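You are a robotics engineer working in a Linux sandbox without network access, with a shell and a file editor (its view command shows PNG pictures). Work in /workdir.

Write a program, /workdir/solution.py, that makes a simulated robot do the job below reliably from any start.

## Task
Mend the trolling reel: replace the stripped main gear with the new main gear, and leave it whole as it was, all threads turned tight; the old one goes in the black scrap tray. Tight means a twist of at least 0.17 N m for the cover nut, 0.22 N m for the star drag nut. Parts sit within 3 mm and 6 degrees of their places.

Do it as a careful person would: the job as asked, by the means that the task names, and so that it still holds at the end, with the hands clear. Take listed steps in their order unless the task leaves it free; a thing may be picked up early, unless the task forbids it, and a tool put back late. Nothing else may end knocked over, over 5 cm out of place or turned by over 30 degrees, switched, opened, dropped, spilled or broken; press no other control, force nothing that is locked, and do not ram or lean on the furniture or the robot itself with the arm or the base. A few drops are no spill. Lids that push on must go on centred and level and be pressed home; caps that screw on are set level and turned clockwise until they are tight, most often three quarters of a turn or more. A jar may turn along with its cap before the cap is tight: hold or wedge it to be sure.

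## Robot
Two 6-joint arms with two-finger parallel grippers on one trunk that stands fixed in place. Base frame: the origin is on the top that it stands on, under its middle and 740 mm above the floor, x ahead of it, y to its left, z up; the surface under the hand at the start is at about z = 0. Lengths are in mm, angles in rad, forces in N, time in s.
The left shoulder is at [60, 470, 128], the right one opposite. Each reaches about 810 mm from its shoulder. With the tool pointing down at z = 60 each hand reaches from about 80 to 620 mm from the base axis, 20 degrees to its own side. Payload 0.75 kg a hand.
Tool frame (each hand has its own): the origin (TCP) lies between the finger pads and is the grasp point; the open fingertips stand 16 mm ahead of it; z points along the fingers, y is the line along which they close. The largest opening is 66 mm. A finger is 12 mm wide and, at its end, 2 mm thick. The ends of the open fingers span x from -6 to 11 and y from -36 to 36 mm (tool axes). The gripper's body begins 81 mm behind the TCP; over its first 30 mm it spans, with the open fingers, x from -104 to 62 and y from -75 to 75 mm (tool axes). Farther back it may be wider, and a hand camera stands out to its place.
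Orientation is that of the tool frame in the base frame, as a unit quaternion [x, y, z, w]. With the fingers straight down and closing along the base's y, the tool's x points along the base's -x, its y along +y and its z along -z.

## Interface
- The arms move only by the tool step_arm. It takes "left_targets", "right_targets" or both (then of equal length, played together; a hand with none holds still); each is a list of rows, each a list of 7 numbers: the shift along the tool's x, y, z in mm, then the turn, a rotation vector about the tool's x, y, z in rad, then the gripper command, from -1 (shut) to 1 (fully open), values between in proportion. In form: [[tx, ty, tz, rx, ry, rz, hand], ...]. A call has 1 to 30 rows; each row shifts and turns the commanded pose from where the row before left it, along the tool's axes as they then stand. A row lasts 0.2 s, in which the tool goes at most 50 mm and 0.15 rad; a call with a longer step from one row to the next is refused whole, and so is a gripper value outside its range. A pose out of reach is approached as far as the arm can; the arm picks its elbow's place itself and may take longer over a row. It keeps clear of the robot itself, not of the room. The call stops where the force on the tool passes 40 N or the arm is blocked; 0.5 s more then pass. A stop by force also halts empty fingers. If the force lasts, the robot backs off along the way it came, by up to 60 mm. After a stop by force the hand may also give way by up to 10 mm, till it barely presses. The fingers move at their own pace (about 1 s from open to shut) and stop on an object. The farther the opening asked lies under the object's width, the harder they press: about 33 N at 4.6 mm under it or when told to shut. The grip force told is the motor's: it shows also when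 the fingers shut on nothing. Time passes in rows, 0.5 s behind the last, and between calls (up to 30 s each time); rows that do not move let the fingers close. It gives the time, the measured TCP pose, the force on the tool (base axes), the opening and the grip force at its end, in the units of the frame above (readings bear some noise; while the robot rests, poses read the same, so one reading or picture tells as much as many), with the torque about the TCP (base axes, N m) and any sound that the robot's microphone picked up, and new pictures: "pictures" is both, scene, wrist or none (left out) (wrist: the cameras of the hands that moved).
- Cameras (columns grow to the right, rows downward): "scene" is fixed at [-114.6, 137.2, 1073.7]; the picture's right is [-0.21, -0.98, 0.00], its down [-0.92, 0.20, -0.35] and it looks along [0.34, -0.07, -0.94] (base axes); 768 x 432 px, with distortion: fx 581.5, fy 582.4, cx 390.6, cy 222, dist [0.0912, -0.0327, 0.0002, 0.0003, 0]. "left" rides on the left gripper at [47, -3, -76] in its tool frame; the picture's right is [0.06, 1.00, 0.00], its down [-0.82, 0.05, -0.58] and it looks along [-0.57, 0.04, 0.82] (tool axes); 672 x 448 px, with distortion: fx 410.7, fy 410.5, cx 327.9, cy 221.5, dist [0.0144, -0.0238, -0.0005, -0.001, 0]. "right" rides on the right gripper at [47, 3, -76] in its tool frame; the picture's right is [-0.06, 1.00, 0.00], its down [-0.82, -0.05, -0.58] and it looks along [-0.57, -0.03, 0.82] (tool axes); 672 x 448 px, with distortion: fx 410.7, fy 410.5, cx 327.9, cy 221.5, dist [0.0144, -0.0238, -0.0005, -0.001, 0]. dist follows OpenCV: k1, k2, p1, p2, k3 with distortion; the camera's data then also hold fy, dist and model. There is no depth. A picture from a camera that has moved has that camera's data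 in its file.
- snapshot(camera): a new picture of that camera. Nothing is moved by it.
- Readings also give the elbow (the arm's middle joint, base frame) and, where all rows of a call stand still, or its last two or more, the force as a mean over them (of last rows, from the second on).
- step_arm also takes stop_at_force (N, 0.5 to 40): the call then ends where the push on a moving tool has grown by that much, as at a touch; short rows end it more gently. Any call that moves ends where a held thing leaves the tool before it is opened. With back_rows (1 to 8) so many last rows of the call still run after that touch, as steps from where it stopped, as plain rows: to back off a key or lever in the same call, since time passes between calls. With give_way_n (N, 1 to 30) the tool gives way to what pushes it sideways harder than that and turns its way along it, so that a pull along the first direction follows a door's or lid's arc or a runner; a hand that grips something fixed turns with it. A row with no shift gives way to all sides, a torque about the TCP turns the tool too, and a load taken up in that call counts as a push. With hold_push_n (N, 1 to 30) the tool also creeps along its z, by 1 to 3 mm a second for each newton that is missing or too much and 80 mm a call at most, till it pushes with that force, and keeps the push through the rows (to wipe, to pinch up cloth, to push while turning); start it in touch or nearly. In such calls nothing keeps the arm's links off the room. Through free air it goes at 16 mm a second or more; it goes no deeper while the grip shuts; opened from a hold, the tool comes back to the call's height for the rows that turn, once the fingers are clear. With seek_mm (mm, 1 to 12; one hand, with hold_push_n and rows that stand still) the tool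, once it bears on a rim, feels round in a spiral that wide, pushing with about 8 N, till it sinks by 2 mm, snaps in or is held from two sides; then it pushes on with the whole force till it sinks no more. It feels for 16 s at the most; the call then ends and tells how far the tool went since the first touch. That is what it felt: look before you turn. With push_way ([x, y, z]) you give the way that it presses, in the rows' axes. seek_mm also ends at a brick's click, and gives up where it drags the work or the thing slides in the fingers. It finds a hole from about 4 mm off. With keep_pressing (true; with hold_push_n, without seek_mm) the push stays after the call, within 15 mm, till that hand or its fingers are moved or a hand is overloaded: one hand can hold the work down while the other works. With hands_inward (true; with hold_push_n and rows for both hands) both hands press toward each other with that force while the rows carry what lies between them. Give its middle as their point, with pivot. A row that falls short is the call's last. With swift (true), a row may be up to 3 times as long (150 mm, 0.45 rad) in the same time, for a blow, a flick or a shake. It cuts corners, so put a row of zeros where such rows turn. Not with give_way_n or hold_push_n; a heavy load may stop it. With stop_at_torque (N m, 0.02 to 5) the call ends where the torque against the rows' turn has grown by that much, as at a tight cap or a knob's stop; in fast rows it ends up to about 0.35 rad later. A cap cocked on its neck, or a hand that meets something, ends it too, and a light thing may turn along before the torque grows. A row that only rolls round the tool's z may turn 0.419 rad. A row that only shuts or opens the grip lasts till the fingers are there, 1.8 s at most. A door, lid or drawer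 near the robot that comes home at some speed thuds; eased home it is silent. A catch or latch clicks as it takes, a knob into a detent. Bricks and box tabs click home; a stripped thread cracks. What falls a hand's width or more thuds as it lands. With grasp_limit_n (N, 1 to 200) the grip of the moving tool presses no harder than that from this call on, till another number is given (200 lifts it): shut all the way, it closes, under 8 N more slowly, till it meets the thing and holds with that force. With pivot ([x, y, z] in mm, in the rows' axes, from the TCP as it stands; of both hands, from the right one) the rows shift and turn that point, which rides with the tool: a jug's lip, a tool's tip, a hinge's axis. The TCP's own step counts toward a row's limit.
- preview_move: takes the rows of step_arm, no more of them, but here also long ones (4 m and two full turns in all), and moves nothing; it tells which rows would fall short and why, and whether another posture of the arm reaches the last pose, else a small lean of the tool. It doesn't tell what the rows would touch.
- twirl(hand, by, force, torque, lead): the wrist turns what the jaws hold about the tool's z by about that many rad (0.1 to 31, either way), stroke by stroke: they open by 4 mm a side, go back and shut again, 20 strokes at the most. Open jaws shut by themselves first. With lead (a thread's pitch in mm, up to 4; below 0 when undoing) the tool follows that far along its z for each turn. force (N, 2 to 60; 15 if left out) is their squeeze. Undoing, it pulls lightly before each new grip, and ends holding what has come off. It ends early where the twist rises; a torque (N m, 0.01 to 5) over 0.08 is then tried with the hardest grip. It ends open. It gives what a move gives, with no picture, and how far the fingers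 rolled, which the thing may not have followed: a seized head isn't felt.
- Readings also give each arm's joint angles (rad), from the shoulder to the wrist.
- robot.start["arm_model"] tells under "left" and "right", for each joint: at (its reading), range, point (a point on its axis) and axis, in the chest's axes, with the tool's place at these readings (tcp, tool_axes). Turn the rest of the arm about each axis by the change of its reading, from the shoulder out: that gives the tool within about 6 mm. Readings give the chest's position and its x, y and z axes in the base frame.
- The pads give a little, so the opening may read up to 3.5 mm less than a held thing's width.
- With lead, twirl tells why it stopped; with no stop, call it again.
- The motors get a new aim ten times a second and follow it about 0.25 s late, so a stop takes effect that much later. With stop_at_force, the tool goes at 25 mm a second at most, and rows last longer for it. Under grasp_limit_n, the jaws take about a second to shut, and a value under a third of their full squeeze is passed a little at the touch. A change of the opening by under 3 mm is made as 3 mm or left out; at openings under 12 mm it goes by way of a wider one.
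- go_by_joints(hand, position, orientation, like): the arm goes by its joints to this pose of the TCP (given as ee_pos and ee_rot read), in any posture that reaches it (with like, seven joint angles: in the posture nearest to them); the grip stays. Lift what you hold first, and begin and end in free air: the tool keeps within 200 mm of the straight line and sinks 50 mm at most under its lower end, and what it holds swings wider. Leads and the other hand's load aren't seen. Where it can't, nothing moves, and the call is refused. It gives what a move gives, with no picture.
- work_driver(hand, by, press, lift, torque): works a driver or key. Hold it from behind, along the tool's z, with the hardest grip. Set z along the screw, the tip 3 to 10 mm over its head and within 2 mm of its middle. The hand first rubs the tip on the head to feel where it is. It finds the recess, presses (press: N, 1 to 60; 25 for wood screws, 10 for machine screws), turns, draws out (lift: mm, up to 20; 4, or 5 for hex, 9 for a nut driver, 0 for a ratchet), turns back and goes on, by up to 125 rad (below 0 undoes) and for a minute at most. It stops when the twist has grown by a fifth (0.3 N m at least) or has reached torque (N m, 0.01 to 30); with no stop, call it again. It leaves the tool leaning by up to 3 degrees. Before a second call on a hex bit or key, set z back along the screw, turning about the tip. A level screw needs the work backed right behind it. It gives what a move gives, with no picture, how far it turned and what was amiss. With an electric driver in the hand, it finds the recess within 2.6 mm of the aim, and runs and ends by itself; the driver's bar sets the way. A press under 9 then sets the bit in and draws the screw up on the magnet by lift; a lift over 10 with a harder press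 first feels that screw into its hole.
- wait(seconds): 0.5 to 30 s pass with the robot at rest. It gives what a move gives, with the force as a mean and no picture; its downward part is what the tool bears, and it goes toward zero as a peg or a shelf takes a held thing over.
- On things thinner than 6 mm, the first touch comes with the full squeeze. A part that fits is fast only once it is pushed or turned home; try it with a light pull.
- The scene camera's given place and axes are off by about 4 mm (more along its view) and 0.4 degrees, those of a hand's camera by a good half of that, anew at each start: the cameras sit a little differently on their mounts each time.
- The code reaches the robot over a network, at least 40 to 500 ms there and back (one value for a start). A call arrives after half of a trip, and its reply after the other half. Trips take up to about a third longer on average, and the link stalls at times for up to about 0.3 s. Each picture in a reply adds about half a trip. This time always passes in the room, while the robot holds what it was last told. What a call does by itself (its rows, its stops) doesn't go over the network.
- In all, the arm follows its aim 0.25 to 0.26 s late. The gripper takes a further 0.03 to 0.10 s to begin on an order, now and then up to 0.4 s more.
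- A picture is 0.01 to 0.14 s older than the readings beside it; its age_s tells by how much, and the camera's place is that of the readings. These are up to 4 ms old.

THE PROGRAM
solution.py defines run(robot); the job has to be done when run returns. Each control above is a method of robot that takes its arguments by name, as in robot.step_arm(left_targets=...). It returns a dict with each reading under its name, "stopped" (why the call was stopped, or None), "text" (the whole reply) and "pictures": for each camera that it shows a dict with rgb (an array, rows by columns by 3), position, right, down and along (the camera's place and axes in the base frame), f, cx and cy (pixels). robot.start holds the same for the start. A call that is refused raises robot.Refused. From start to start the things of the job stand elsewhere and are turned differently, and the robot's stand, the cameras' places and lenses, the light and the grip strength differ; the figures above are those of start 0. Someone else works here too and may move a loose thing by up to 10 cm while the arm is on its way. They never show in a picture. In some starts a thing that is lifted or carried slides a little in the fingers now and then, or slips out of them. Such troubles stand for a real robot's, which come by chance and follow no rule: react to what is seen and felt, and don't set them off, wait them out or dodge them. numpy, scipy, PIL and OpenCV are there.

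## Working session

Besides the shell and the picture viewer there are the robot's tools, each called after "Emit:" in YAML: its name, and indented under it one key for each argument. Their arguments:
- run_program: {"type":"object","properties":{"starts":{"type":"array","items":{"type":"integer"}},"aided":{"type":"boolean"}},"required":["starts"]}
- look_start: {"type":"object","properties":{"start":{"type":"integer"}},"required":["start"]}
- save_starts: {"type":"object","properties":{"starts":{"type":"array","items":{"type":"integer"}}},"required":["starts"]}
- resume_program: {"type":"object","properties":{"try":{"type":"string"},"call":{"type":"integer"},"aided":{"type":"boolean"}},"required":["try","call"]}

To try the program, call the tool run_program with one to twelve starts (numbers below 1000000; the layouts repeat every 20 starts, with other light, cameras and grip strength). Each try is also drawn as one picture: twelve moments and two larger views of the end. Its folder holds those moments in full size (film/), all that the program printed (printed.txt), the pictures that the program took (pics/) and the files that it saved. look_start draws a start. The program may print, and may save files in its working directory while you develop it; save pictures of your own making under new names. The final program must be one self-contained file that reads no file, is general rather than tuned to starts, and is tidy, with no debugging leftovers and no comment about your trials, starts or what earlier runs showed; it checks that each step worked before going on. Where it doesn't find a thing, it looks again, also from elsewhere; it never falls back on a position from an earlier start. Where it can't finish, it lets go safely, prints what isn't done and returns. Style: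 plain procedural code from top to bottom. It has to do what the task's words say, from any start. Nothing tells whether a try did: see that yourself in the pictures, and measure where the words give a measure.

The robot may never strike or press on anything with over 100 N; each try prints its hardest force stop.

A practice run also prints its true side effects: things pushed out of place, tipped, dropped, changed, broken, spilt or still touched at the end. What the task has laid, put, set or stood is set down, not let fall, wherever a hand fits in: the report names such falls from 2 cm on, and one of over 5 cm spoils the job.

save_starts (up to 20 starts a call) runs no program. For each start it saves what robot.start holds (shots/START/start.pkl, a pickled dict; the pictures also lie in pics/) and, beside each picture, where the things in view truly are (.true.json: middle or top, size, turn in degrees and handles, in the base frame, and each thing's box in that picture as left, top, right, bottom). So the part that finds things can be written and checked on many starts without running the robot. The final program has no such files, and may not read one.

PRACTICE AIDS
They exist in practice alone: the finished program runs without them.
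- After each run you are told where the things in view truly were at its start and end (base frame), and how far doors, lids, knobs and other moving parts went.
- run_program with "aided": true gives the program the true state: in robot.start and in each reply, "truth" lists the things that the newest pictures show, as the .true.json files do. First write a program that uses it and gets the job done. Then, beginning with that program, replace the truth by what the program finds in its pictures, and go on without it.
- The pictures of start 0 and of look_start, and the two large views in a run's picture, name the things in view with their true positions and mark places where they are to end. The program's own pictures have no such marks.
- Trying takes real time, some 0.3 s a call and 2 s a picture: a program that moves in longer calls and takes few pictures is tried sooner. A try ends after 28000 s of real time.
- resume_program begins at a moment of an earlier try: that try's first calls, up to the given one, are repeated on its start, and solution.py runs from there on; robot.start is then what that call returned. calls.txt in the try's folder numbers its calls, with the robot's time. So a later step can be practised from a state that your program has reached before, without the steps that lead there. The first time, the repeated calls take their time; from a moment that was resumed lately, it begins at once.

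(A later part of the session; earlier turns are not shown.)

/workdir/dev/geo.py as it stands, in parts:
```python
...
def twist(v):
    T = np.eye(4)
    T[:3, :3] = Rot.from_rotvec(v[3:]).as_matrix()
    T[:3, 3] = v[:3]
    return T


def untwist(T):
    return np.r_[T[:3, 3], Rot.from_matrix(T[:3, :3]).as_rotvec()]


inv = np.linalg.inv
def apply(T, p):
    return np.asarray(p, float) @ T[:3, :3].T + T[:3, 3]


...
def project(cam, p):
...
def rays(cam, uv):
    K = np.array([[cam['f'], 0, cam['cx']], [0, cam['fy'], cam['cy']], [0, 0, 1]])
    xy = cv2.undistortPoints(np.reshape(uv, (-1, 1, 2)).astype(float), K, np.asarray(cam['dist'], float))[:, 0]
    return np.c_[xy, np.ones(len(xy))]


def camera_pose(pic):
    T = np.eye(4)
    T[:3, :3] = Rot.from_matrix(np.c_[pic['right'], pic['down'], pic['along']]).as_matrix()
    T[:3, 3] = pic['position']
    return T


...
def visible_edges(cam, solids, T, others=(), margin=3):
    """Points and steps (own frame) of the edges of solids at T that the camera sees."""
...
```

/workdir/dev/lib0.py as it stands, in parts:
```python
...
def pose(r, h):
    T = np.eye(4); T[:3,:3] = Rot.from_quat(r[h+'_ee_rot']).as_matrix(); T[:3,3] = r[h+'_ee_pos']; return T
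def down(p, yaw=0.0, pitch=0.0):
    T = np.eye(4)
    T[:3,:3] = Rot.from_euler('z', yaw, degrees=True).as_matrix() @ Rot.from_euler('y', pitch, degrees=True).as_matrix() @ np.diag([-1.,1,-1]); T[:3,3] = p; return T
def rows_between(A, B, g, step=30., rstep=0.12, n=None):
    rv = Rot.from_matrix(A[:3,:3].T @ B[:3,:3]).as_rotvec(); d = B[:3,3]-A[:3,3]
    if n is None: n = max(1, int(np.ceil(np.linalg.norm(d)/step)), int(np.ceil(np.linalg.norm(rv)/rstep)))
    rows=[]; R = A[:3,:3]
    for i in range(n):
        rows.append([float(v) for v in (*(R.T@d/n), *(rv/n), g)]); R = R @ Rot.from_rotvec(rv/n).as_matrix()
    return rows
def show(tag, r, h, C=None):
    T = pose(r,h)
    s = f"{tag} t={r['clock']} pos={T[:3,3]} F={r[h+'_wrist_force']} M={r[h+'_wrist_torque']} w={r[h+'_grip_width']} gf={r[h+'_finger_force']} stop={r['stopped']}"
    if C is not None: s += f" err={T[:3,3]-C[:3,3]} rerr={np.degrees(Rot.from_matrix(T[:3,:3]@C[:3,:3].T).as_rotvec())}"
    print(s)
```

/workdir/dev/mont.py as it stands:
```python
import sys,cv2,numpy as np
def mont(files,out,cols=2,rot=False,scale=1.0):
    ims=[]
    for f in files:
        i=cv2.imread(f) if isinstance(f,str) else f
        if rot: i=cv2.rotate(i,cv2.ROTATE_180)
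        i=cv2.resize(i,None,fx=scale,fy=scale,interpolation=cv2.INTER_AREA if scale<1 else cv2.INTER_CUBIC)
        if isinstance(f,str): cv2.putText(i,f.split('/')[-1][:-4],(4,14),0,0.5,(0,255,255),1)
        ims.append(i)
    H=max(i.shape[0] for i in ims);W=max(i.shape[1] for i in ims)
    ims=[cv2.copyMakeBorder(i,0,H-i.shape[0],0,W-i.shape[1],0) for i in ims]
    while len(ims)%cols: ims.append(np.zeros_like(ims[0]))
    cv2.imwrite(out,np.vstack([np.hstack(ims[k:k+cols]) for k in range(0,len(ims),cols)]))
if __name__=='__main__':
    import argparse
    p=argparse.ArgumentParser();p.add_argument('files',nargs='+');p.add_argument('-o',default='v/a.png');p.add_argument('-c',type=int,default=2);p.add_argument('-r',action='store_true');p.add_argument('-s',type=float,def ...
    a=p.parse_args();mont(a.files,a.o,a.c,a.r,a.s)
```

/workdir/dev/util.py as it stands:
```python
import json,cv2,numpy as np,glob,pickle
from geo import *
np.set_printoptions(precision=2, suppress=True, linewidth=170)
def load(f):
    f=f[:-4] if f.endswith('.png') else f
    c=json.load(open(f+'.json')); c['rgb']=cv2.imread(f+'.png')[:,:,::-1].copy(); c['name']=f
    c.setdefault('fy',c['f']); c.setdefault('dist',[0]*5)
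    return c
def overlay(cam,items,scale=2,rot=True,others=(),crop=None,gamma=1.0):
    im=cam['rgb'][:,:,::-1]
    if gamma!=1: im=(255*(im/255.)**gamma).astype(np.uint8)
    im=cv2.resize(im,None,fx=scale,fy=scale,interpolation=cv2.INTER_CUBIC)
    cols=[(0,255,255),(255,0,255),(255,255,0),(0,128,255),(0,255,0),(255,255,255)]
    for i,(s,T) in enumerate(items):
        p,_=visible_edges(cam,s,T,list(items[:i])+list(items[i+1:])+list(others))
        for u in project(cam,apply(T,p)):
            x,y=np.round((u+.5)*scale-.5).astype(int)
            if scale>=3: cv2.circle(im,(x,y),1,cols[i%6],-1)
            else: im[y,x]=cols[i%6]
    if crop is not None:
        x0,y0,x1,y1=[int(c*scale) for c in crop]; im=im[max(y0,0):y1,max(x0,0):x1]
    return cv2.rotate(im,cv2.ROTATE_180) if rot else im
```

```bash
cd /workdir; cat > dev/e3.py <<'EOF'
def run(robot):
    r = robot.start
    tr = {t['name']:t for t in r['truth'] if 'centre' in t}
    c = np.array(tr['crank cap']['centre'])*[1,1,0]; ry=tr['crank cap']['yaw']
    C = {h:pose(r,h) for h in ('left','right')}
    log=[{k:v for k,v in r.items() if k!='pictures'}]
    def go(h,B,g=1,pic='wrist'):
        rows = rows_between(C[h],B,g,step=40,rstep=0.14)+[[0,0,0,0,0,0,g]]*2
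        for k in range(0,len(rows),30):
            r = robot.step_arm(**{h+'_targets':rows[k:k+30]}, pictures=pic if k+30>=len(rows) else 'none')
        C[h]=B
        if 'out of reach' in r['text']: print('reach',len(log)); C[h]=pose(r,h)
        d={k:v for k,v in r.items() if k not in('pictures',)}; d['cmd']=B; d['h']=h; d['n']=len(log); log.append(d)
        show(len(log),r,h,B)
    go('left',down((300,400,300),0),pic='none')
    h='right'
    go(h,down(c+(0,-100,300),70))
    for yaw in (70,110,150,190,130,70,30,-10,-50,-10,50):
        f=np.array([np.cos(np.radians(yaw)),np.sin(np.radians(yaw)),0])
        go(h,down(c+(0,-15,250)-20*f,yaw))
    for dp,yaw,pitch in [((0,-100,250),90,0),((0,-120,200),90,0),((0,-130,160),90,-15),((0,-130,120),90,-35),((0,-150,250),70,0),((-120,-120,250),45,0),((-120,-120,170),45,-20),((-120,-120,270),45,0),((80,-130,270),120,0),((80,-130,200),120,-10),((0,-130,280),90,0)]:
        go(h,down(c+dp,yaw,pitch))
    for p,yaw in [((0,-250,200),90),((0,-250,120),90),((0,-250,60),90),((0,-250,60),150),((-50,-200,60),120),((-50,-300,60),120),((20,-170,60),120),((20,-170,200),120),((150,-300,200),60),((300,-450,200),0),((300,-450,80),0),((300,-450,200),90)]:
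        go(h,down(p,yaw))
    go(h,down((280,-200,280),0))
    for g in (0.75,0.5,0.25,0,-0.25,-0.5,-0.75,-1,1):
        go(h,C[h],g,pic='none'); go(h,C[h],g)
    go(h,down((250,-350,280),60),pic='none')
    h='left'
    gp=np.array(tr['new main gear']['centre'])*[1,1,0]
    for p,yaw in [(gp+(0,0,250),-70),(gp+(0,0,150),-70),(gp+(0,0,60),-70),(gp+(0,0,250),-70),(c+(0,160,250),-90),(c+(0,160,250),-50),(c+(80,160,250),-110),((300,300,300),-30)]:
        go(h,down(p,yaw))
    pickle.dump(log,open('log.pkl','wb'))
EOF
cat dev/lib0.py dev/e3.py > solution.py
```

```text
(no output)
```

Emit:
run_program:
  starts: [0,5,9,14]
  aided: true

```text
start 0: the program ran to its end; ended at 138 s after 64 calls; force stops 0; side effects: none; picture: runs/004_start0/film.png
truly, at the start (base frame, mm): trolling reel middle [218.0, -14.0, 96.0], turned -55.0 degrees; new main gear middle [213.0, 205.0, 13.0], turned -97.0 degrees; side cover middle [219.0, -16.0, 117.0], turned -55.0 degrees; reel crank middle [236.0, -38.0, 187.0], turned -55.0 degrees; cover nut middle [213.0, -6.0, 142.0], turned -55.0 degrees; star drag nut middle [236.0, -38.0, 164.0], turned -55.0 degrees; crank cap middle [236.0, -38.0, 189.0], turned -55.0 degrees; black scrap tray top [200.0, -279.0, 4.0], turned -89.0 degrees; gear change leaflet middle [523.0, -143.0, 133.0], turned -87.0 degrees; black scrap tray middle [200.0, -279.0, 15.0], turned -89.0 degrees; decoy motor middle [530.0, 340.0, 27.0], turned 102.0 degrees; white spares tray middle [213.0, 205.0, 8.0], turned -97.0 degrees
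truly, at the end (base frame, mm): trolling reel middle [218.0, -14.0, 96.0], turned -55.0 degrees; new main gear middle [213.0, 205.0, 13.0], turned -97.0 degrees; side cover middle [219.0, -16.0, 117.0], turned -55.0 degrees; spacer sleeve middle [236.0, -38.0, 150.0], turned -55.0 degrees; reel crank middle [236.0, -38.0, 187.0], turned -55.0 degrees; cover nut middle [213.0, -6.0, 142.0], turned -55.0 degrees; star drag nut middle [236.0, -38.0, 164.0], turned -55.0 degrees; crank cap middle [236.0, -38.0, 189.0], turned -55.0 degrees; black scrap tray top [200.0, -279.0, 4.0], turned -89.0 degrees; black scrap tray middle [200.0, -279.0, 15.0], turned -89.0 degrees; white spares tray middle [213.0, 205.0, 8.0], turned -97.0 degrees; decoy motor middle [530.0, 340.0, 27.0], turned 102.0 degrees; gear change leaflet middle [523.0, -143.0, 133.0], turned -87.0 degrees
9 t=104.2 pos=[ 280.6 -200.4  280.9] F=[-0.6, -1.9, -1.4] M=[0.22, -0.08, 0.03] w=17.2 gf=0.0 stop=None err=[ 0.6 -0.4  0.9] rerr=[ 0.   -0.23  0.11]
50 t=105.6 pos=[ 280.6 -200.4  280.9] F=[-0.2, -0.7, -1.0] M=[0.2, -0.06, 0.06] w=17.2 gf=0.1 stop=None err=[ 0.6 -0.4  0.9] rerr=[ 0.   -0.23  0.11]
51 t=107.3 pos=[ 280.7 -200.3  280.8] F=[2.2, 1.3, 2.2] M=[-0.14, 0.09, 0.07] w=8.2 gf=0.1 stop=None err=[ 0.7 -0.3  0.8] rerr=[ 0.   -0.23  0.11]
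52 t=108.7 pos=[ 280.6 -200.3  280.8] F=[1.9, 1.4, 1.2] M=[-0.16, 0.11, 0.0] w=8.2 gf=0.1 stop=None err=[ 0.6 -0.3  0.8] rerr=[ 0.   -0.23  0.11]
53 t=110.5 pos=[ 280.7 -200.2  280.7] F=[1.8, 1.5, 1.9] M=[-0.17, 0.09, 0.02] w=0.0 gf=25.6 stop=None err=[ 0.7 -0.2  0.7] rerr=[ 0.   -0.23  0.11]
54 t=111.8 pos=[ 280.7 -200.3  280.6] F=[1.1, 1.9, 2.2] M=[-0.15, 0.08, 0.0] w=0.0 gf=25.8 stop=None err=[ 0.7 -0.3  0.6] rerr=[ 0.   -0.23  0.11]
55 t=114.2 pos=[ 280.4 -200.8  280.7] F=[-2.0, -1.3, -1.8] M=[-0.04, 0.0, 0.0] w=65.9 gf=0.2 stop=None err=[ 0.4 -0.8  0.7] rerr=[-0.11 -0.23  0.11]
56 t=115.5 pos=[ 280.5 -200.7  280.8] F=[-1.0, -1.6, -1.8] M=[-0.02, 0.01, -0.02] w=65.9 gf=0.1 stop=None err=[ 0.5 -0.7  0.8] rerr=[-0.11 -0.23  0.11]
57 t=118.5 pos=[ 250.8 -348.1  280.5] F=[4.1, 2.1, 1.7] M=[0.06, -0.17, -0.01] w=65.9 gf=0.1 stop=None err=[0.8 1.9 0.5] rerr=[ 0.37 -0.18 -0.1 ]
58 t=121.4 pos=[213.3 208.8 247.6] F=[-2.6, 3.3, -2.6] M=[0.2, 0.08, 0.04] w=65.9 gf=0.0 stop=None err=[ 0.3  3.8 -2.4] rerr=[1.15 0.04 0.36]
59 t=123.3 pos=[214.4 206.1 152. ] F=[0.8, -1.4, 3.3] M=[0.24, 0.1, -0.03] w=65.9 gf=0.1 stop=None err=[1.4 1.1 2. ] rerr=[ 0.31 -0.36 -0.05]
60 t=125.3 pos=[215.6 205.7  61.4] F=[-0.1, -0.4, 2.5] M=[0.21, 0.06, -0.02] w=65.9 gf=0.1 stop=None err=[2.6 0.7 1.4] rerr=[ 0.31 -0.36  0.11]
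61 t=127.6 pos=[215.8 203.7 241.6] F=[0.1, -0.6, -3.5] M=[-0.21, -0.15, -0.01] w=65.9 gf=0.1 stop=None err=[ 2.8 -1.3 -8.4] rerr=[1.5  0.35 0.04]
62 t=129.5 pos=[238.5 122.9 246.9] F=[-3.1, 7.0, -4.5] M=[-0.21, -0.05, 0.03] w=65.9 gf=0.1 stop=None err=[ 2.5  0.9 -3.1] rerr=[ 1.05 -0.41  0.16]
63 t=131.8 pos=[237.4 122.7 247.2] F=[-1.3, 3.7, -2.9] M=[-0.22, -0.02, 0.01] w=65.9 gf=0.0 stop=None err=[ 1.4  0.7 -2.8] rerr=[ 0.98 -0.08 -0.31]
64 t=134.8 pos=[315.7 122.6 245.4] F=[-4.0, 5.2, -3.5] M=[-0.02, 0.04, 0.02] w=65.9 gf=0.0 stop=None err=[-0.3  0.6 -4.6] rerr=[ 1.12 -0.2   0.21]
65 t=138.1 pos=[302.1 297.6 296.7] F=[5.2, -3.7, 3.1] M=[-0.16, -0.14, -0.04] w=65.9 gf=0.1 stop=None err=[ 2.1 -2.4 -3.3] rerr=[ 0.44 -0.12 -0.38]

start 5: the program ran to its end; ended at 143 s after 64 calls; force stops 0; side effects: none; picture: runs/004_start5/film.png
truly, at the start (base frame, mm): trolling reel middle [161.0, -65.0, 96.0], turned -100.0 degrees; new main gear middle [217.0, 237.0, 13.0], turned -110.0 degrees; side cover middle [160.0, -67.0, 117.0], turned -100.0 degrees; reel crank middle [155.0, -94.0, 187.0], turned -100.0 degrees; cover nut middle [162.0, -55.0, 142.0], turned -100.0 degrees; star drag nut middle [155.0, -94.0, 164.0], turned -100.0 degrees; crank cap middle [155.0, -94.0, 189.0], turned -100.0 degrees; black scrap tray top [189.0, -280.0, 4.0], turned -86.0 degrees; decoy motor middle [530.0, 340.0, 27.0], turned 102.0 degrees; black scrap tray middle [189.0, -280.0, 15.0], turned -86.0 degrees; white spares tray middle [217.0, 237.0, 8.0], turned -110.0 degrees
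truly, at the end (base frame, mm): trolling reel middle [161.0, -65.0, 96.0], turned -100.0 degrees; new main gear middle [217.0, 237.0, 13.0], turned -110.0 degrees; side cover middle [160.0, -67.0, 117.0], turned -100.0 degrees; spacer sleeve middle [155.0, -94.0, 150.0], turned -100.0 degrees; reel crank middle [155.0, -94.0, 187.0], turned -100.0 degrees; cover nut middle [162.0, -55.0, 142.0], turned -100.0 degrees; star drag nut middle [155.0, -94.0, 164.0], turned -100.0 degrees; crank cap middle [155.0, -94.0, 189.0], turned -100.0 degrees; black scrap tray top [189.0, -280.0, 4.0], turned -86.0 degrees; black scrap tray middle [189.0, -280.0, 15.0], turned -86.0 degrees; white spares tray middle [217.0, 237.0, 8.0], turned -110.0 degrees; decoy motor middle [530.0, 340.0, 27.0], turned 102.0 degrees; gear change leaflet middle [505.0, -95.0, 133.0], turned -91.0 degrees
.7 pos=[ 279.8 -199.9  277.4] F=[-2.9, -3.4, -2.8] M=[0.18, -0.06, 0.01] w=16.9 gf=0.1 stop=None err=[-0.2  0.1 -2.6] rerr=[-0.69 -0.34  0.11]
50 t=109.1 pos=[ 279.9 -199.9  277.5] F=[-2.7, -3.0, -2.7] M=[0.17, -0.05, 0.02] w=16.9 gf=0.0 stop=None err=[-0.1  0.1 -2.5] rerr=[-0.69 -0.34  0.11]
51 t=110.9 pos=[ 280.  -199.8  277.6] F=[-0.6, -0.2, 1.1] M=[-0.12, 0.12, 0.02] w=7.9 gf=0.0 stop=None err=[ 0.   0.2 -2.4] rerr=[-0.69 -0.34  0.11]
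52 t=112.3 pos=[ 280.  -199.7  277.5] F=[0.1, -0.3, 0.4] M=[-0.12, 0.12, -0.02] w=7.9 gf=0.0 stop=None err=[ 0.   0.3 -2.5] rerr=[-0.69 -0.34  0.11]
53 t=114.1 pos=[ 280.1 -200.   277.6] F=[-3.6, -3.1, -3.6] M=[0.19, -0.08, 0.03] w=0.0 gf=25.4 stop=None err=[ 0.1  0.  -2.4] rerr=[-0.8  -0.34  0.11]
54 t=115.6 pos=[ 280.2 -200.   277.7] F=[-2.3, -2.9, -3.3] M=[0.18, -0.11, 0.03] w=0.0 gf=26.0 stop=None err=[ 0.2  0.  -2.3] rerr=[-0.8  -0.34  0.11]
55 t=118.0 pos=[ 279.9 -199.9  277.8] F=[-2.4, -3.4, -3.6] M=[0.18, -0.04, 0.01] w=66.1 gf=0.1 stop=None err=[-0.1  0.1 -2.2] rerr=[-0.8  -0.23  0.11]
56 t=119.4 pos=[ 279.9 -199.8  277.9] F=[-2.4, -2.7, -2.0] M=[0.18, -0.08, 0.01] w=66.1 gf=0.2 stop=None err=[-0.1  0.2 -2.1] rerr=[-0.8  -0.23  0.11]
57 t=122.4 pos=[ 251.6 -347.4  281.5] F=[4.0, 2.2, 2.5] M=[0.13, -0.14, 0.03] w=66.1 gf=0.0 stop=None err=[1.6 2.6 1.5] rerr=[-0.24 -0.27 -0.25]
58 t=125.4 pos=[218.3 239.3 249.3] F=[1.0, 0.3, 3.0] M=[0.19, 0.1, -0.01] w=66.1 gf=0.1 stop=None err=[ 1.3  2.3 -0.7] rerr=[ 0.15 -0.38  0.2 ]
59 t=127.4 pos=[218.9 237.7 150.6] F=[1.4, -0.6, 3.0] M=[0.16, 0.15, 0.0] w=66.1 gf=0.1 stop=None err=[1.9 0.7 0.6] rerr=[ 0.24 -0.45 -0.05]
60 t=129.4 pos=[219.3 238.5  62.8] F=[0.2, -1.1, 2.8] M=[0.16, 0.14, 0.02] w=66.1 gf=0.1 stop=None err=[2.3 1.5 2.8] rerr=[ 0.24 -0.45 -0.05]
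61 t=131.8 pos=[217.2 239.4 242.7] F=[0.3, 0.1, -4.5] M=[-0.13, -0.1, -0.01] w=66.1 gf=0.0 stop=None err=[ 0.2  2.4 -7.3] rerr=[ 1.57  0.44 -0.05]
62 t=134.2 pos=[155.6  67.2 245.3] F=[-2.5, 8.0, -4.9] M=[-0.27, -0.02, 0.0] w=66.1 gf=0.1 stop=None err=[ 0.6  1.2 -4.7] rerr=[ 1.13 -0.49  0.16]
63 t=136.6 pos=[155.7  67.  245.4] F=[0.2, 1.7, 0.1] M=[0.04, -0.04, 0.0] w=66.1 gf=0.1 stop=None err=[ 0.7  1.  -4.6] rerr=[ 1.14 -0.53 -0.05]
64 t=139.6 pos=[233.9  68.1 244.6] F=[-2.6, 6.2, -2.8] M=[0.0, -0.04, 0.02] w=66.1 gf=0.0 stop=None err=[-1.1  2.1 -5.4] rerr=[ 1.02 -0.26  0.21]
65 t=143.0 pos=[303.1 296.7 295.5] F=[4.5, -4.3, 2.7] M=[-0.08, -0.13, -0.02] w=66.1 gf=0.1 stop=None err=[ 3.1 -3.3 -4.5] rerr=[ 0.58 -0.04 -0.38]

start 9: the program ran to its end; ended at 132 s after 64 calls; force stops 0; side effects: none; picture: runs/004_start9/film.png
truly, at the start (base frame, mm): trolling reel middle [153.0, 36.0, 96.0], turned -91.0 degrees; new main gear middle [168.0, 270.0, 13.0], turned -103.0 degrees; side cover middle [153.0, 34.0, 117.0], turned -91.0 degrees; reel crank middle [153.0, 6.0, 187.0], turned -91.0 degrees; cover nut middle [154.0, 46.0, 142.0], turned -91.0 degrees; star drag nut middle [153.0, 6.0, 164.0], turned -91.0 degrees; crank cap middle [153.0, 6.0, 189.0], turned -91.0 degrees; black scrap tray top [146.0, -231.0, 4.0], turned -92.0 degrees; gear change leaflet middle [471.0, -102.0, 133.0], turned -88.0 degrees; black scrap tray middle [146.0, -231.0, 15.0], turned -92.0 degrees; decoy motor middle [480.0, 390.0, 27.0], turned 102.0 degrees; white spares tray middle [168.0, 270.0, 8.0], turned -103.0 degrees
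truly, at the end (base frame, mm): trolling reel middle [153.0, 36.0, 96.0], turned -91.0 degrees; new main gear middle [168.0, 270.0, 13.0], turned -103.0 degrees; side cover middle [153.0, 34.0, 117.0], turned -91.0 degrees; reel crank middle [153.0, 6.0, 187.0], turned -91.0 degrees; cover nut middle [154.0, 46.0, 142.0], turned -91.0 degrees; star drag nut middle [153.0, 6.0, 164.0], turned -91.0 degrees; crank cap middle [153.0, 6.0, 189.0], turned -91.0 degrees; black scrap tray top [146.0, -231.0, 4.0], turned -92.0 degrees; black scrap tray middle [146.0, -231.0, 15.0], turned -92.0 degrees; white spares tray middle [168.0, 270.0, 8.0], turned -103.0 degrees; decoy motor middle [480.0, 390.0, 27.0], turned 102.0 degrees; gear change leaflet middle [471.0, -102.0, 133.0], turned -88.0 degrees
] rerr=[0.11 0.   0.  ]
49 t=99.3 pos=[ 280.3 -200.2  279.5] F=[-0.3, -0.9, -1.0] M=[0.04, -0.08, -0.02] w=17.0 gf=0.0 stop=None err=[ 0.3 -0.2 -0.5] rerr=[0. 0. 0.]
50 t=100.6 pos=[ 280.3 -200.2  279.6] F=[-1.1, -0.8, -1.4] M=[0.01, -0.09, -0.03] w=17.0 gf=0.1 stop=None err=[ 0.3 -0.2 -0.4] rerr=[0.11 0.   0.  ]
51 t=102.2 pos=[ 280.2 -200.1  279.5] F=[-0.6, 0.9, 1.2] M=[-0.12, -0.01, 0.01] w=8.1 gf=0.0 stop=None err=[ 0.2 -0.1 -0.5] rerr=[0.11 0.   0.  ]
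52 t=103.5 pos=[ 280.2 -200.1  279.5] F=[0.4, 0.7, 0.6] M=[-0.11, 0.02, -0.04] w=8.1 gf=0.1 stop=None err=[ 0.2 -0.1 -0.5] rerr=[0.11 0.   0.  ]
53 t=105.1 pos=[ 280.6 -200.4  279.4] F=[0.0, -0.1, 0.2] M=[0.01, 0.11, 0.02] w=0.0 gf=26.0 stop=None err=[ 0.6 -0.4 -0.6] rerr=[ 0.   -0.11  0.  ]
54 t=106.4 pos=[ 280.6 -200.3  279.4] F=[0.4, 0.2, 0.0] M=[-0.02, 0.1, 0.02] w=0.0 gf=25.9 stop=None err=[ 0.6 -0.3 -0.6] rerr=[ 0.   -0.11  0.  ]
55 t=108.6 pos=[ 280.2 -200.   279.4] F=[-0.6, 0.6, 1.2] M=[-0.13, -0.01, -0.03] w=65.9 gf=0.1 stop=None err=[ 0.2  0.  -0.6] rerr=[0.11 0.   0.  ]
56 t=109.9 pos=[ 280.2 -200.   279.3] F=[0.5, -0.3, 0.2] M=[-0.12, 0.0, -0.03] w=65.9 gf=0.0 stop=None err=[ 0.2  0.  -0.7] rerr=[0.11 0.   0.  ]
57 t=112.7 pos=[ 252.1 -348.7  280.9] F=[3.5, 2.1, 2.1] M=[0.01, -0.2, 0.02] w=65.9 gf=0.2 stop=None err=[2.1 1.3 0.9] rerr=[ 0.41 -0.03 -0.16]
58 t=115.6 pos=[169.  272.5 250.8] F=[0.7, 0.4, 3.0] M=[0.15, 0.13, -0.01] w=65.9 gf=0.1 stop=None err=[1.  2.5 0.8] rerr=[ 0.34 -0.52  0.2 ]
59 t=117.4 pos=[168.9 271.5 151.3] F=[0.5, 0.0, 3.0] M=[0.11, 0.17, 0.0] w=65.9 gf=0.1 stop=None err=[0.9 1.5 1.3] rerr=[ 0.18 -0.54  0.11]
60 t=119.2 pos=[169.5 270.5  62.1] F=[0.8, 0.1, 2.8] M=[0.13, 0.11, 0.01] w=65.9 gf=0.1 stop=None err=[1.5 0.5 2.1] rerr=[ 0.18 -0.54 -0.05]
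61 t=121.4 pos=[168.3 272.3 244.9] F=[-0.2, 0.5, -3.1] M=[-0.12, -0.11, 0.0] w=65.9 gf=0.1 stop=None err=[ 0.3  2.3 -5.1] rerr=[ 1.33 -0.09  0.11]
62 t=123.2 pos=[151.8 169.  246.7] F=[-1.6, 4.7, -2.0] M=[0.16, -0.04, 0.0] w=65.9 gf=0.1 stop=None err=[-1.2  3.  -3.3] rerr=[ 1.05 -0.41 -0.16]
63 t=125.4 pos=[152.9 166.8 246.4] F=[-0.6, 4.8, -3.3] M=[-0.16, -0.04, -0.02] w=65.9 gf=0.0 stop=None err=[-0.1  0.8 -3.6] rerr=[ 0.88 -0.28 -0.16]
64 t=128.2 pos=[231.6 166.7 246.4] F=[-2.4, 5.2, -3.9] M=[-0.15, -0.12, 0.02] w=65.9 gf=0.0 stop=None err=[-1.4  0.7 -3.6] rerr=[ 0.96 -0.17  0.21]
65 t=131.4 pos=[301.  298.3 292.7] F=[0.7, -0.8, -2.9] M=[-0.05, -0.2, -0.03] w=65.9 gf=0.0 stop=None err=[ 1.  -1.7 -7.3] rerr=[ 1.18  0.87 -0.38]

start 14: the program ran to its end; ended at 133 s after 64 calls; force stops 0; side effects: none; picture: runs/004_start14/film.png
truly, at the start (base frame, mm): trolling reel middle [227.0, -53.0, 96.0], turned -83.0 degrees; new main gear middle [255.0, 216.0, 13.0], turned -105.0 degrees; side cover middle [228.0, -55.0, 117.0], turned -83.0 degrees; reel crank middle [231.0, -83.0, 187.0], turned -83.0 degrees; cover nut middle [226.0, -43.0, 142.0], turned -83.0 degrees; star drag nut middle [231.0, -83.0, 164.0], turned -83.0 degrees; crank cap middle [231.0, -83.0, 189.0], turned -83.0 degrees; black scrap tray top [223.0, -284.0, 4.0], turned -88.0 degrees; black scrap tray middle [223.0, -284.0, 15.0], turned -88.0 degrees; gear change leaflet middle [565.0, -97.0, 133.0], turned -91.0 degrees; white spares tray middle [255.0, 216.0, 8.0], turned -105.0 degrees; decoy motor middle [580.0, 340.0, 27.0], turned 102.0 degrees
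truly, at the end (base frame, mm): trolling reel middle [227.0, -53.0, 96.0], turned -83.0 degrees; new main gear middle [255.0, 216.0, 13.0], turned -105.0 degrees; side cover middle [228.0, -55.0, 117.0], turned -83.0 degrees; spacer sleeve middle [231.0, -83.0, 150.0], turned -83.0 degrees; reel crank middle [231.0, -83.0, 187.0], turned -83.0 degrees; cover nut middle [226.0, -43.0, 142.0], turned -83.0 degrees; star drag nut middle [231.0, -83.0, 164.0], turned -83.0 degrees; crank cap middle [231.0, -83.0, 189.0], turned -83.0 degrees; black scrap tray top [223.0, -284.0, 4.0], turned -88.0 degrees; black scrap tray middle [223.0, -284.0, 15.0], turned -88.0 degrees; white spares tray middle [255.0, 216.0, 8.0], turned -105.0 degrees; decoy motor middle [580.0, 340.0, 27.0], turned 102.0 degrees; gear change leaflet middle [565.0, -97.0, 133.0], turned -91.0 degrees
9 t=100.0 pos=[ 280.7 -199.7  279.6] F=[1.2, 1.4, 2.1] M=[-0.11, 0.12, 0.01] w=16.9 gf=0.0 stop=None err=[ 0.7  0.3 -0.4] rerr=[-0.11 -0.23  0.  ]
50 t=101.3 pos=[ 280.7 -199.7  279.5] F=[1.9, 1.9, 2.3] M=[-0.11, 0.09, 0.01] w=16.9 gf=0.1 stop=None err=[ 0.7  0.3 -0.5] rerr=[-0.11 -0.23  0.  ]
51 t=103.0 pos=[ 280.9 -200.2  279.6] F=[-1.3, -3.0, -2.2] M=[0.17, -0.08, 0.01] w=8.1 gf=0.0 stop=None err=[ 0.9 -0.2 -0.4] rerr=[-0.23 -0.23  0.  ]
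52 t=104.3 pos=[ 280.9 -200.1  279.6] F=[-1.6, -2.2, -1.6] M=[0.14, -0.04, 0.01] w=8.1 gf=0.1 stop=None err=[ 0.9 -0.1 -0.4] rerr=[-0.23 -0.23  0.  ]
53 t=105.7 pos=[ 280.5 -199.7  279.7] F=[-2.2, -1.4, -1.2] M=[-0.05, -0.03, 0.02] w=0.0 gf=26.1 stop=None err=[ 0.5  0.3 -0.3] rerr=[-0.11  0.    0.  ]
54 t=107.0 pos=[ 280.5 -199.7  279.7] F=[0.4, 0.0, 0.5] M=[-0.09, -0.05, -0.02] w=0.0 gf=25.2 stop=None err=[ 0.5  0.3 -0.3] rerr=[-0.11  0.    0.  ]
55 t=109.2 pos=[ 280.8 -200.   279.7] F=[0.4, -1.5, 0.0] M=[-0.14, 0.15, 0.02] w=65.5 gf=0.0 stop=None err=[ 0.8  0.  -0.3] rerr=[-0.11 -0.11  0.  ]
56 t=110.6 pos=[ 280.8 -199.9  279.7] F=[-0.6, -0.4, 0.4] M=[-0.11, 0.12, -0.01] w=65.5 gf=0.1 stop=None err=[ 0.8  0.1 -0.3] rerr=[-0.11 -0.11  0.  ]
57 t=113.4 pos=[ 251.4 -348.   280.1] F=[3.0, 1.4, 1.1] M=[0.11, -0.11, 0.01] w=65.5 gf=0.1 stop=None err=[1.4 2.  0.1] rerr=[ 0.11 -0.2   0.1 ]
58 t=116.3 pos=[252.  218.9 247.7] F=[-3.2, 5.0, -3.3] M=[0.13, 0.2, 0.02] w=66.0 gf=0.1 stop=None err=[-3.   2.9 -2.3] rerr=[1.12 0.2  0.36]
59 t=118.1 pos=[255.3 216.2 151.9] F=[0.8, -0.6, 4.6] M=[0.15, 0.16, 0.03] w=66.0 gf=0.1 stop=None err=[0.3 0.2 1.9] rerr=[ 0.4  -0.42  0.11]
60 t=120.0 pos=[255.1 216.6  63.4] F=[0.1, -1.6, 3.5] M=[0.17, 0.17, 0.0] w=66.0 gf=0.1 stop=None err=[0.1 0.6 3.4] rerr=[ 0.4  -0.42  0.11]
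61 t=122.2 pos=[255.9 217.3 242.4] F=[-0.8, -0.1, -4.0] M=[-0.17, -0.12, -0.01] w=66.0 gf=0.0 stop=None err=[ 0.9  1.3 -7.6] rerr=[1.5  0.35 0.2 ]
62 t=124.2 pos=[231.5  77.9 244.9] F=[-3.1, 8.9, -4.7] M=[-0.22, -0.06, 0.01] w=66.0 gf=0.1 stop=None err=[ 0.5  0.9 -5.1] rerr=[ 1.05 -0.08  0.32]
63 t=126.4 pos=[231.6  77.8 245.1] F=[-1.0, 1.3, -1.8] M=[0.1, 0.1, -0.02] w=66.0 gf=0.0 stop=None err=[ 0.6  0.8 -4.9] rerr=[ 1.08 -0.12 -0.05]
64 t=129.3 pos=[309.7  78.9 246.2] F=[-3.8, 5.6, -3.2] M=[0.15, 0.01, 0.05] w=66.0 gf=0.0 stop=None err=[-1.3  1.9 -3.8] rerr=[ 0.96 -0.17  0.05]
65 t=132.5 pos=[302.  299.1 296.7] F=[5.0, -4.3, 3.5] M=[-0.04, -0.22, 0.01] w=66.0 gf=0.0 stop=None err=[ 2.  -0.9 -3.3] rerr=[ 0.61  0.07 -0.27]
```

```bash
cd /workdir; ls runs/004_start0/pics | grep png | tr '\n' ' '; python3 dev/mont.py $(ls runs/004_start5/pics/*right.png | sed -n '2,36p') -r -s 0.4 -c 6
```

```text
000_left.png 000_right.png 000_scene.png 002_right.png 003_right.png 005_right.png 006_right.png 007_right.png 009_right.png 010_right.png 012_right.png 013_right.png 014_right.png 016_right.png 017_right.png 019_right.png 020_right.png 021_right.png 023_right.png 024_right.png 025_right.png 027_right.png 028_right.png 029_right.png 031_right.png 032_right.png 033_right.png 035_right.png 036_right.png 037_right.png 039_right.png 040_right.png 041_right.png 043_right.png 044_right.png 046_right.png 047_right.png 048_right.png 050_right.png 053_right.png 055_right.png 058_right.png 060_right.png 063_right.png 065_right.png 068_right.png 070_right.png 073_right.png 075_left.png 077_left.png 078_left.png 079_left.png 080_left.png 082_left.png 083_left.png 084_left.png 
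```

View /workdir/v/a.png

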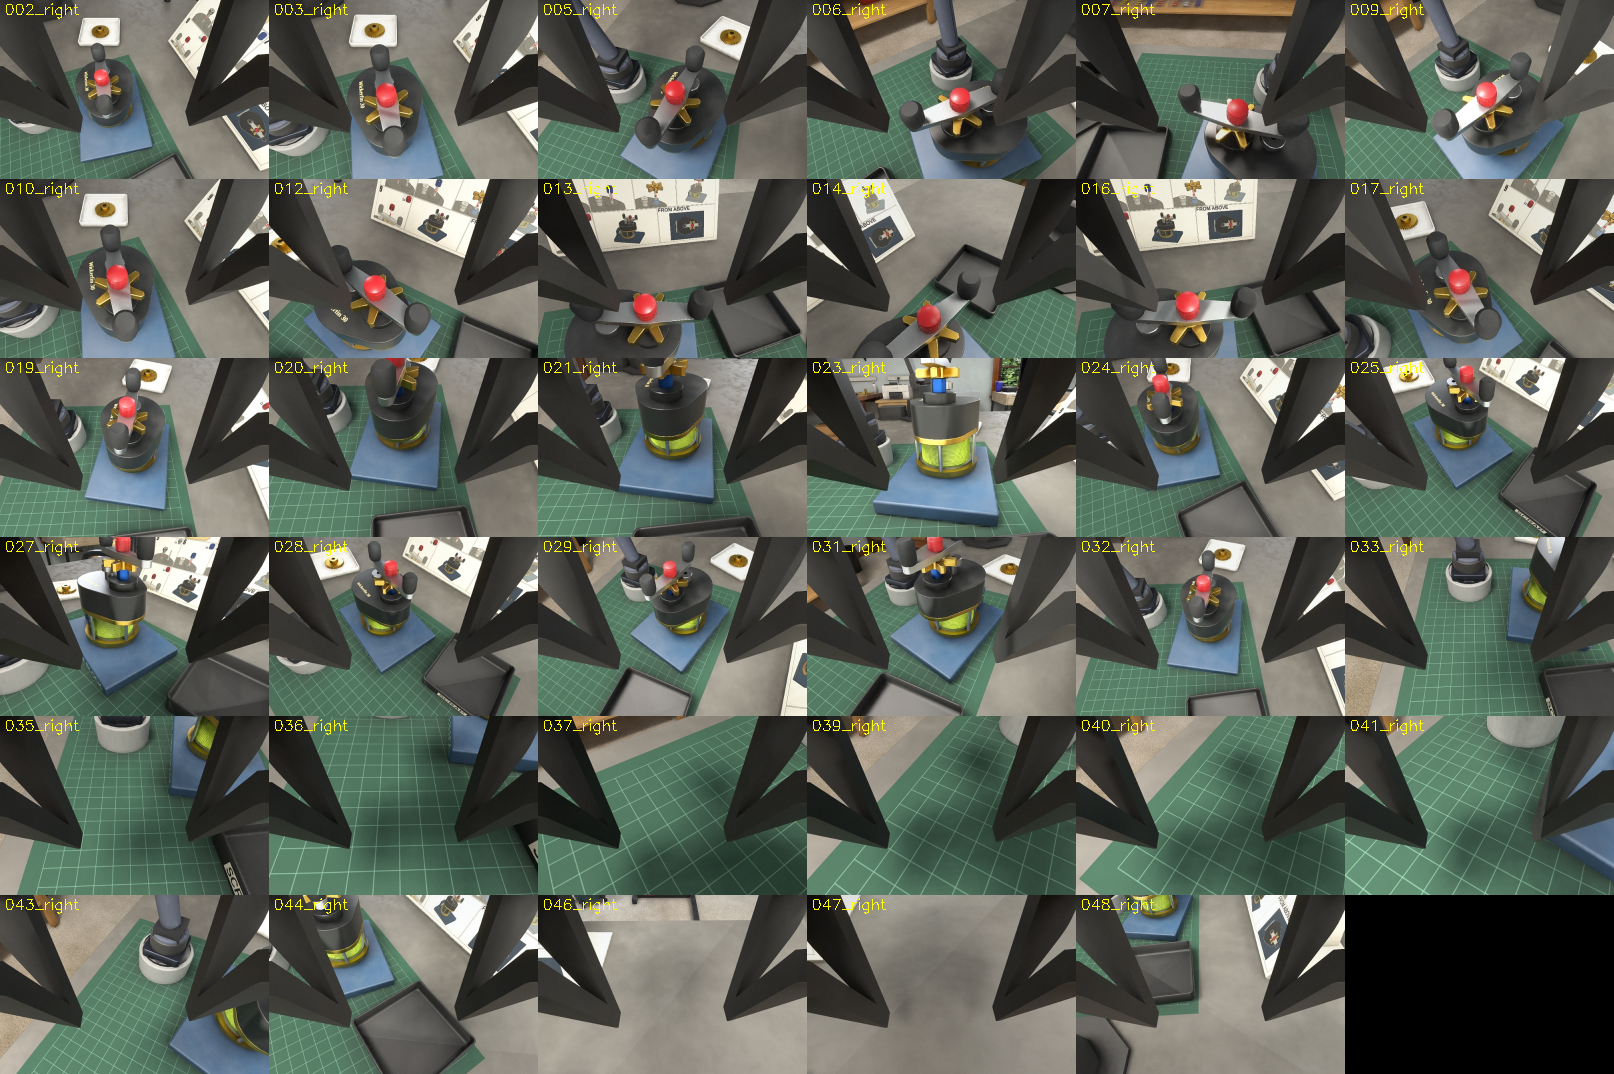

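```bash
cd /workdir; python3 dev/mont.py runs/004_start0/pics/0{50,55,60,63,65,70}_right.png -c 2; grep -o 'w=[0-9.]*' runs/004_start0/printed.txt | sed -n '36,56p' | tr '\n' ' '; cat runs/004_start0/pics/0{50,75}_*.json
```

```text
w=65.9 w=65.9 w=58.1 w=58.1 w=49.9 w=49.9 w=41.0 w=41.0 w=33.1 w=33.1 w=25.0 w=25.0 w=17.2 w=17.2 w=8.2 w=8.2 w=0.0 w=0.0 w=65.9 w=65.9 w=65.9 {"position": [233.6, -198.9, 356.8], "right": [0.059, 0.9983, -0.0013], "down": [0.8175, -0.0475, 0.574], "along": [0.573, -0.0349, -0.8189], "f": 410.7, "cx": 327.9, "cy": 221.5, "fy": 410.5, "dist": [0.0144, -0.0238, -0.0005, -0.001, 0], "model": "radial", "age_s": 0.014}{"position": [194.8, 251.0, 323.7], "right": [0.9155, 0.4023, 0.0051], "down": [0.3308, -0.7598, 0.5598], "along": [0.2291, -0.5108, -0.8286], "f": 410.7, "cx": 327.9, "cy": 221.5, "fy": 410.5, "dist": [0.0144, -0.0238, -0.0005, -0.001, 0], "model": "radial", "age_s": 0.03}
```

View /workdir/v/a.png

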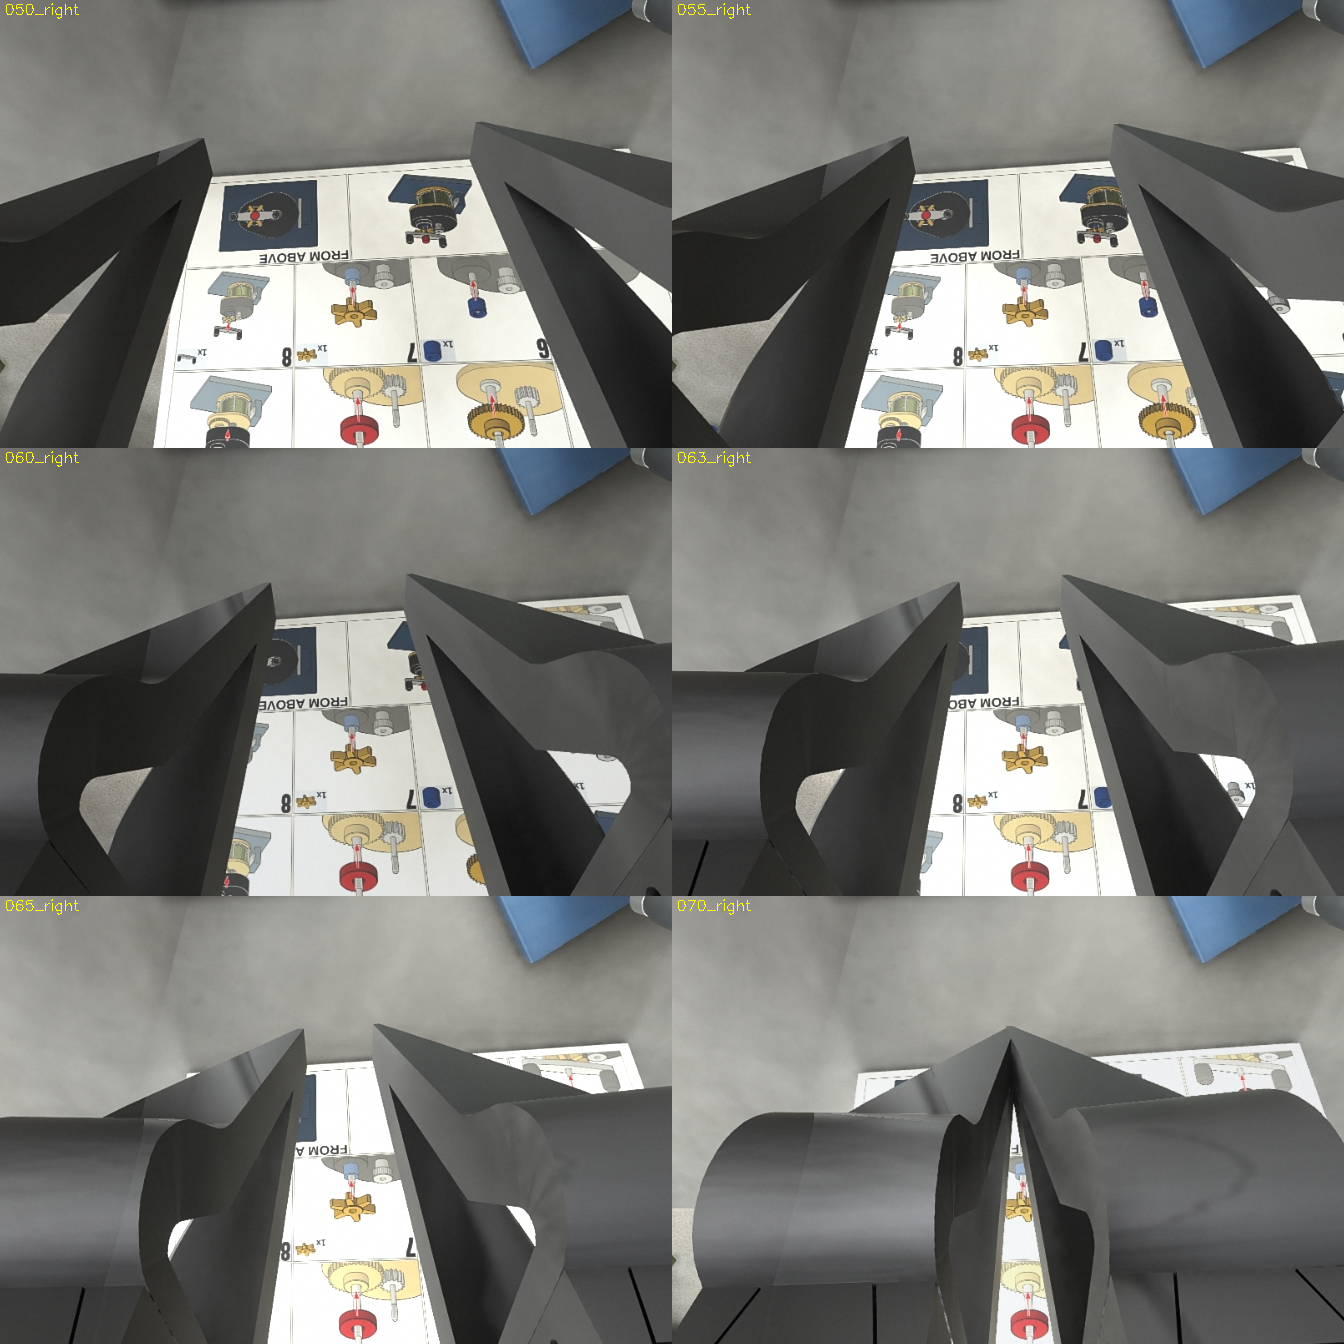

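```bash
cd /workdir/dev; cat >> geo.py <<'EOF'


def edge_image(cam):
    if 'edge' not in cam:
        cam['edge'] = cv2.GaussianBlur(np.log(cam['rgb'].astype(np.float32) + 25), (0, 0), 0.7)
    return cam['edge']


def edge_peaks(cam, uv, normal, reach):
    """Offsets along each normal at which the picture has an edge running the same way, and their strengths (0 to 1)."""
    s = np.arange(-reach - 2, reach + 3, dtype=np.float32)
    along = normal[:, ::-1] * (1, -1)
    grid = (uv[:, None, None] + s[None, None, :, None] * normal[:, None, None]
            + np.array([-1.5, 0, 1.5])[None, :, None, None] * along[:, None, None]).astype(np.float32)
    values = cv2.remap(edge_image(cam), grid.reshape(len(uv), -1, 2), None, cv2.INTER_LINEAR,
                       borderMode=cv2.BORDER_REPLICATE).reshape(len(uv), 3, len(s), 3)
    line = values.mean(1)
    g = np.linalg.norm(line[:, 2:] - line[:, :-2], axis=2) / 2
    cross = np.linalg.norm(values[:, 2, 2:-2] - values[:, 0, 2:-2], axis=2) / 3
    a, b, c = g[:, :-2], g[:, 1:-1], g[:, 2:]
    offset = s[2:-2] + np.clip(0.5 * (a - c) / np.minimum(a - 2 * b + c, -1e-6), -0.5, 0.5)
    strength = ((b >= a) & (b > c)) * b ** 4 / (b ** 4 + 0.035 ** 4) * (0.5 + 0.5 * np.minimum(b / 0.2, 1)) / (1 + (cross / (0.45 * b + 1e-6)) ** 4)
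    return offset, strength


def image_normals(cam, p, step):
    uv = project(cam, p)
    t = project(cam, p + step) - uv
    length = np.linalg.norm(t, axis=1) + 1e-9
    return uv, t[:, ::-1] * (-1, 1) / length[:, None], np.minimum(length / 5, 1)


def edge_misses(cam, p, step, sigma):
    """For edge points p (camera frame): normals, the way to the picture's edge in px, and weights."""
    uv, normal, share = image_normals(cam, p, step)
    offset, strength = edge_peaks(cam, uv, normal, int(2.5 * sigma) + 2)
    w = strength * np.exp(-0.5 * (offset / sigma) ** 2)
    total = w.sum(1) + 1e-9
    return uv, normal, (w * offset).sum(1) / total, share * total / (total + 0.15), share


def pixel_jacobian(cam, p, normal):
    """Change of the picture's position along the normal for a shift of p (camera frame)."""
    n = normal * (cam['f'], cam['fy']) / p[:, 2:]
    return np.c_[n, -(n * p[:, :2]).sum(1) / p[:, 2]]


def fit_pose(cam, solids, T, sigmas, spread, others=(), prior=None):
    """Pose of solids in the camera's frame, from T on. spread: how far it may be off (own axes, mm and rad)."""
    prior = T if prior is None else prior
    stiff = np.diag(1 / np.square(spread))
    H = stiff
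    for k, sigma in enumerate(sigmas):
        if k % 3 == 0:
            own, step = visible_edges(cam, solids, T, others)
            if len(own) < 5:
                return T, 0.0, H
        p = apply(T, own)
        _, normal, miss, w, share = edge_misses(cam, p, step @ T[:3, :3].T, sigma)
        g = pixel_jacobian(cam, p, normal) @ T[:3, :3]
        J = np.c_[g, np.cross(own, g)]
        Jw = J.T * (w / max(1.5, sigma) ** 2)
        H = Jw @ J + stiff
        T = T @ twist(np.linalg.solve(H, Jw @ miss - stiff @ untwist(inv(prior) @ T)))
    return T, w.sum() / share.sum(), H
EOF
cat > t3.py <<'EOF'
from util import *
from mont import mont
# finger lines from two openings
c=load('../runs/004_start0/pics/050_right')
log=pickle.load(open('../runs/004_start0/log.pkl','rb'))
from lib0 import pose
X=inv(pose(log[36],'right'))@camera_pose(c); print(X)
def tri(uv1,w1,uv2,w2,sg):
    d=rays(c,[uv1,uv2])@X[:3,:3].T; o=X[:3,3]
    A=np.c_[d[0],-d[1]]; b=np.array([0,sg*(w1-w2)/2,0]); t=np.linalg.lstsq(A,b,rcond=None)[0]
    return o+t[0]*d[0]-[0,sg*w1/2,0]
print('A1',tri((203,138),65.9,(303,133),17.2,-1),'B1',tri((212,173),65.9,(306,168),17.2,-1),'C1',tri((182,198),65.9,(293,194),17.2,-1))
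print('A2',tri((477,122),65.9,(374,127),17.2,1),'B2',tri((471,157),65.9,(375,163),17.2,1),'C2',tri((505,182),65.9,(390,188),17.2,1))
ims=[cv2.resize((255*(load(f'../runs/004_start0/pics/{k}_right')['rgb'][100:260,160:540,::-1]/255.)**.6).astype(np.uint8),None,fx=4,fy=4,interpolation=cv2.INTER_CUBIC) for k in ('036','065')]
mont(ims,'../v/a.png',1)
EOF
python3 t3.py
```

```text
[[  -1.      0.04    0.04 -252.67]
 [  -0.05   -0.81   -0.58   68.42]
 [   0.01   -0.58    0.81 -159.13]
 [   0.      0.      0.      1.  ]]
A1 [-253.71  102.6  -161.98] B1 [-253.72  102.92 -162.02] C1 [-255.04  104.47 -164.19]
A2 [-253.7    34.21 -156.14] B2 [-254.42   32.82 -154.03] C2 [-255.02   32.31 -153.89]
```

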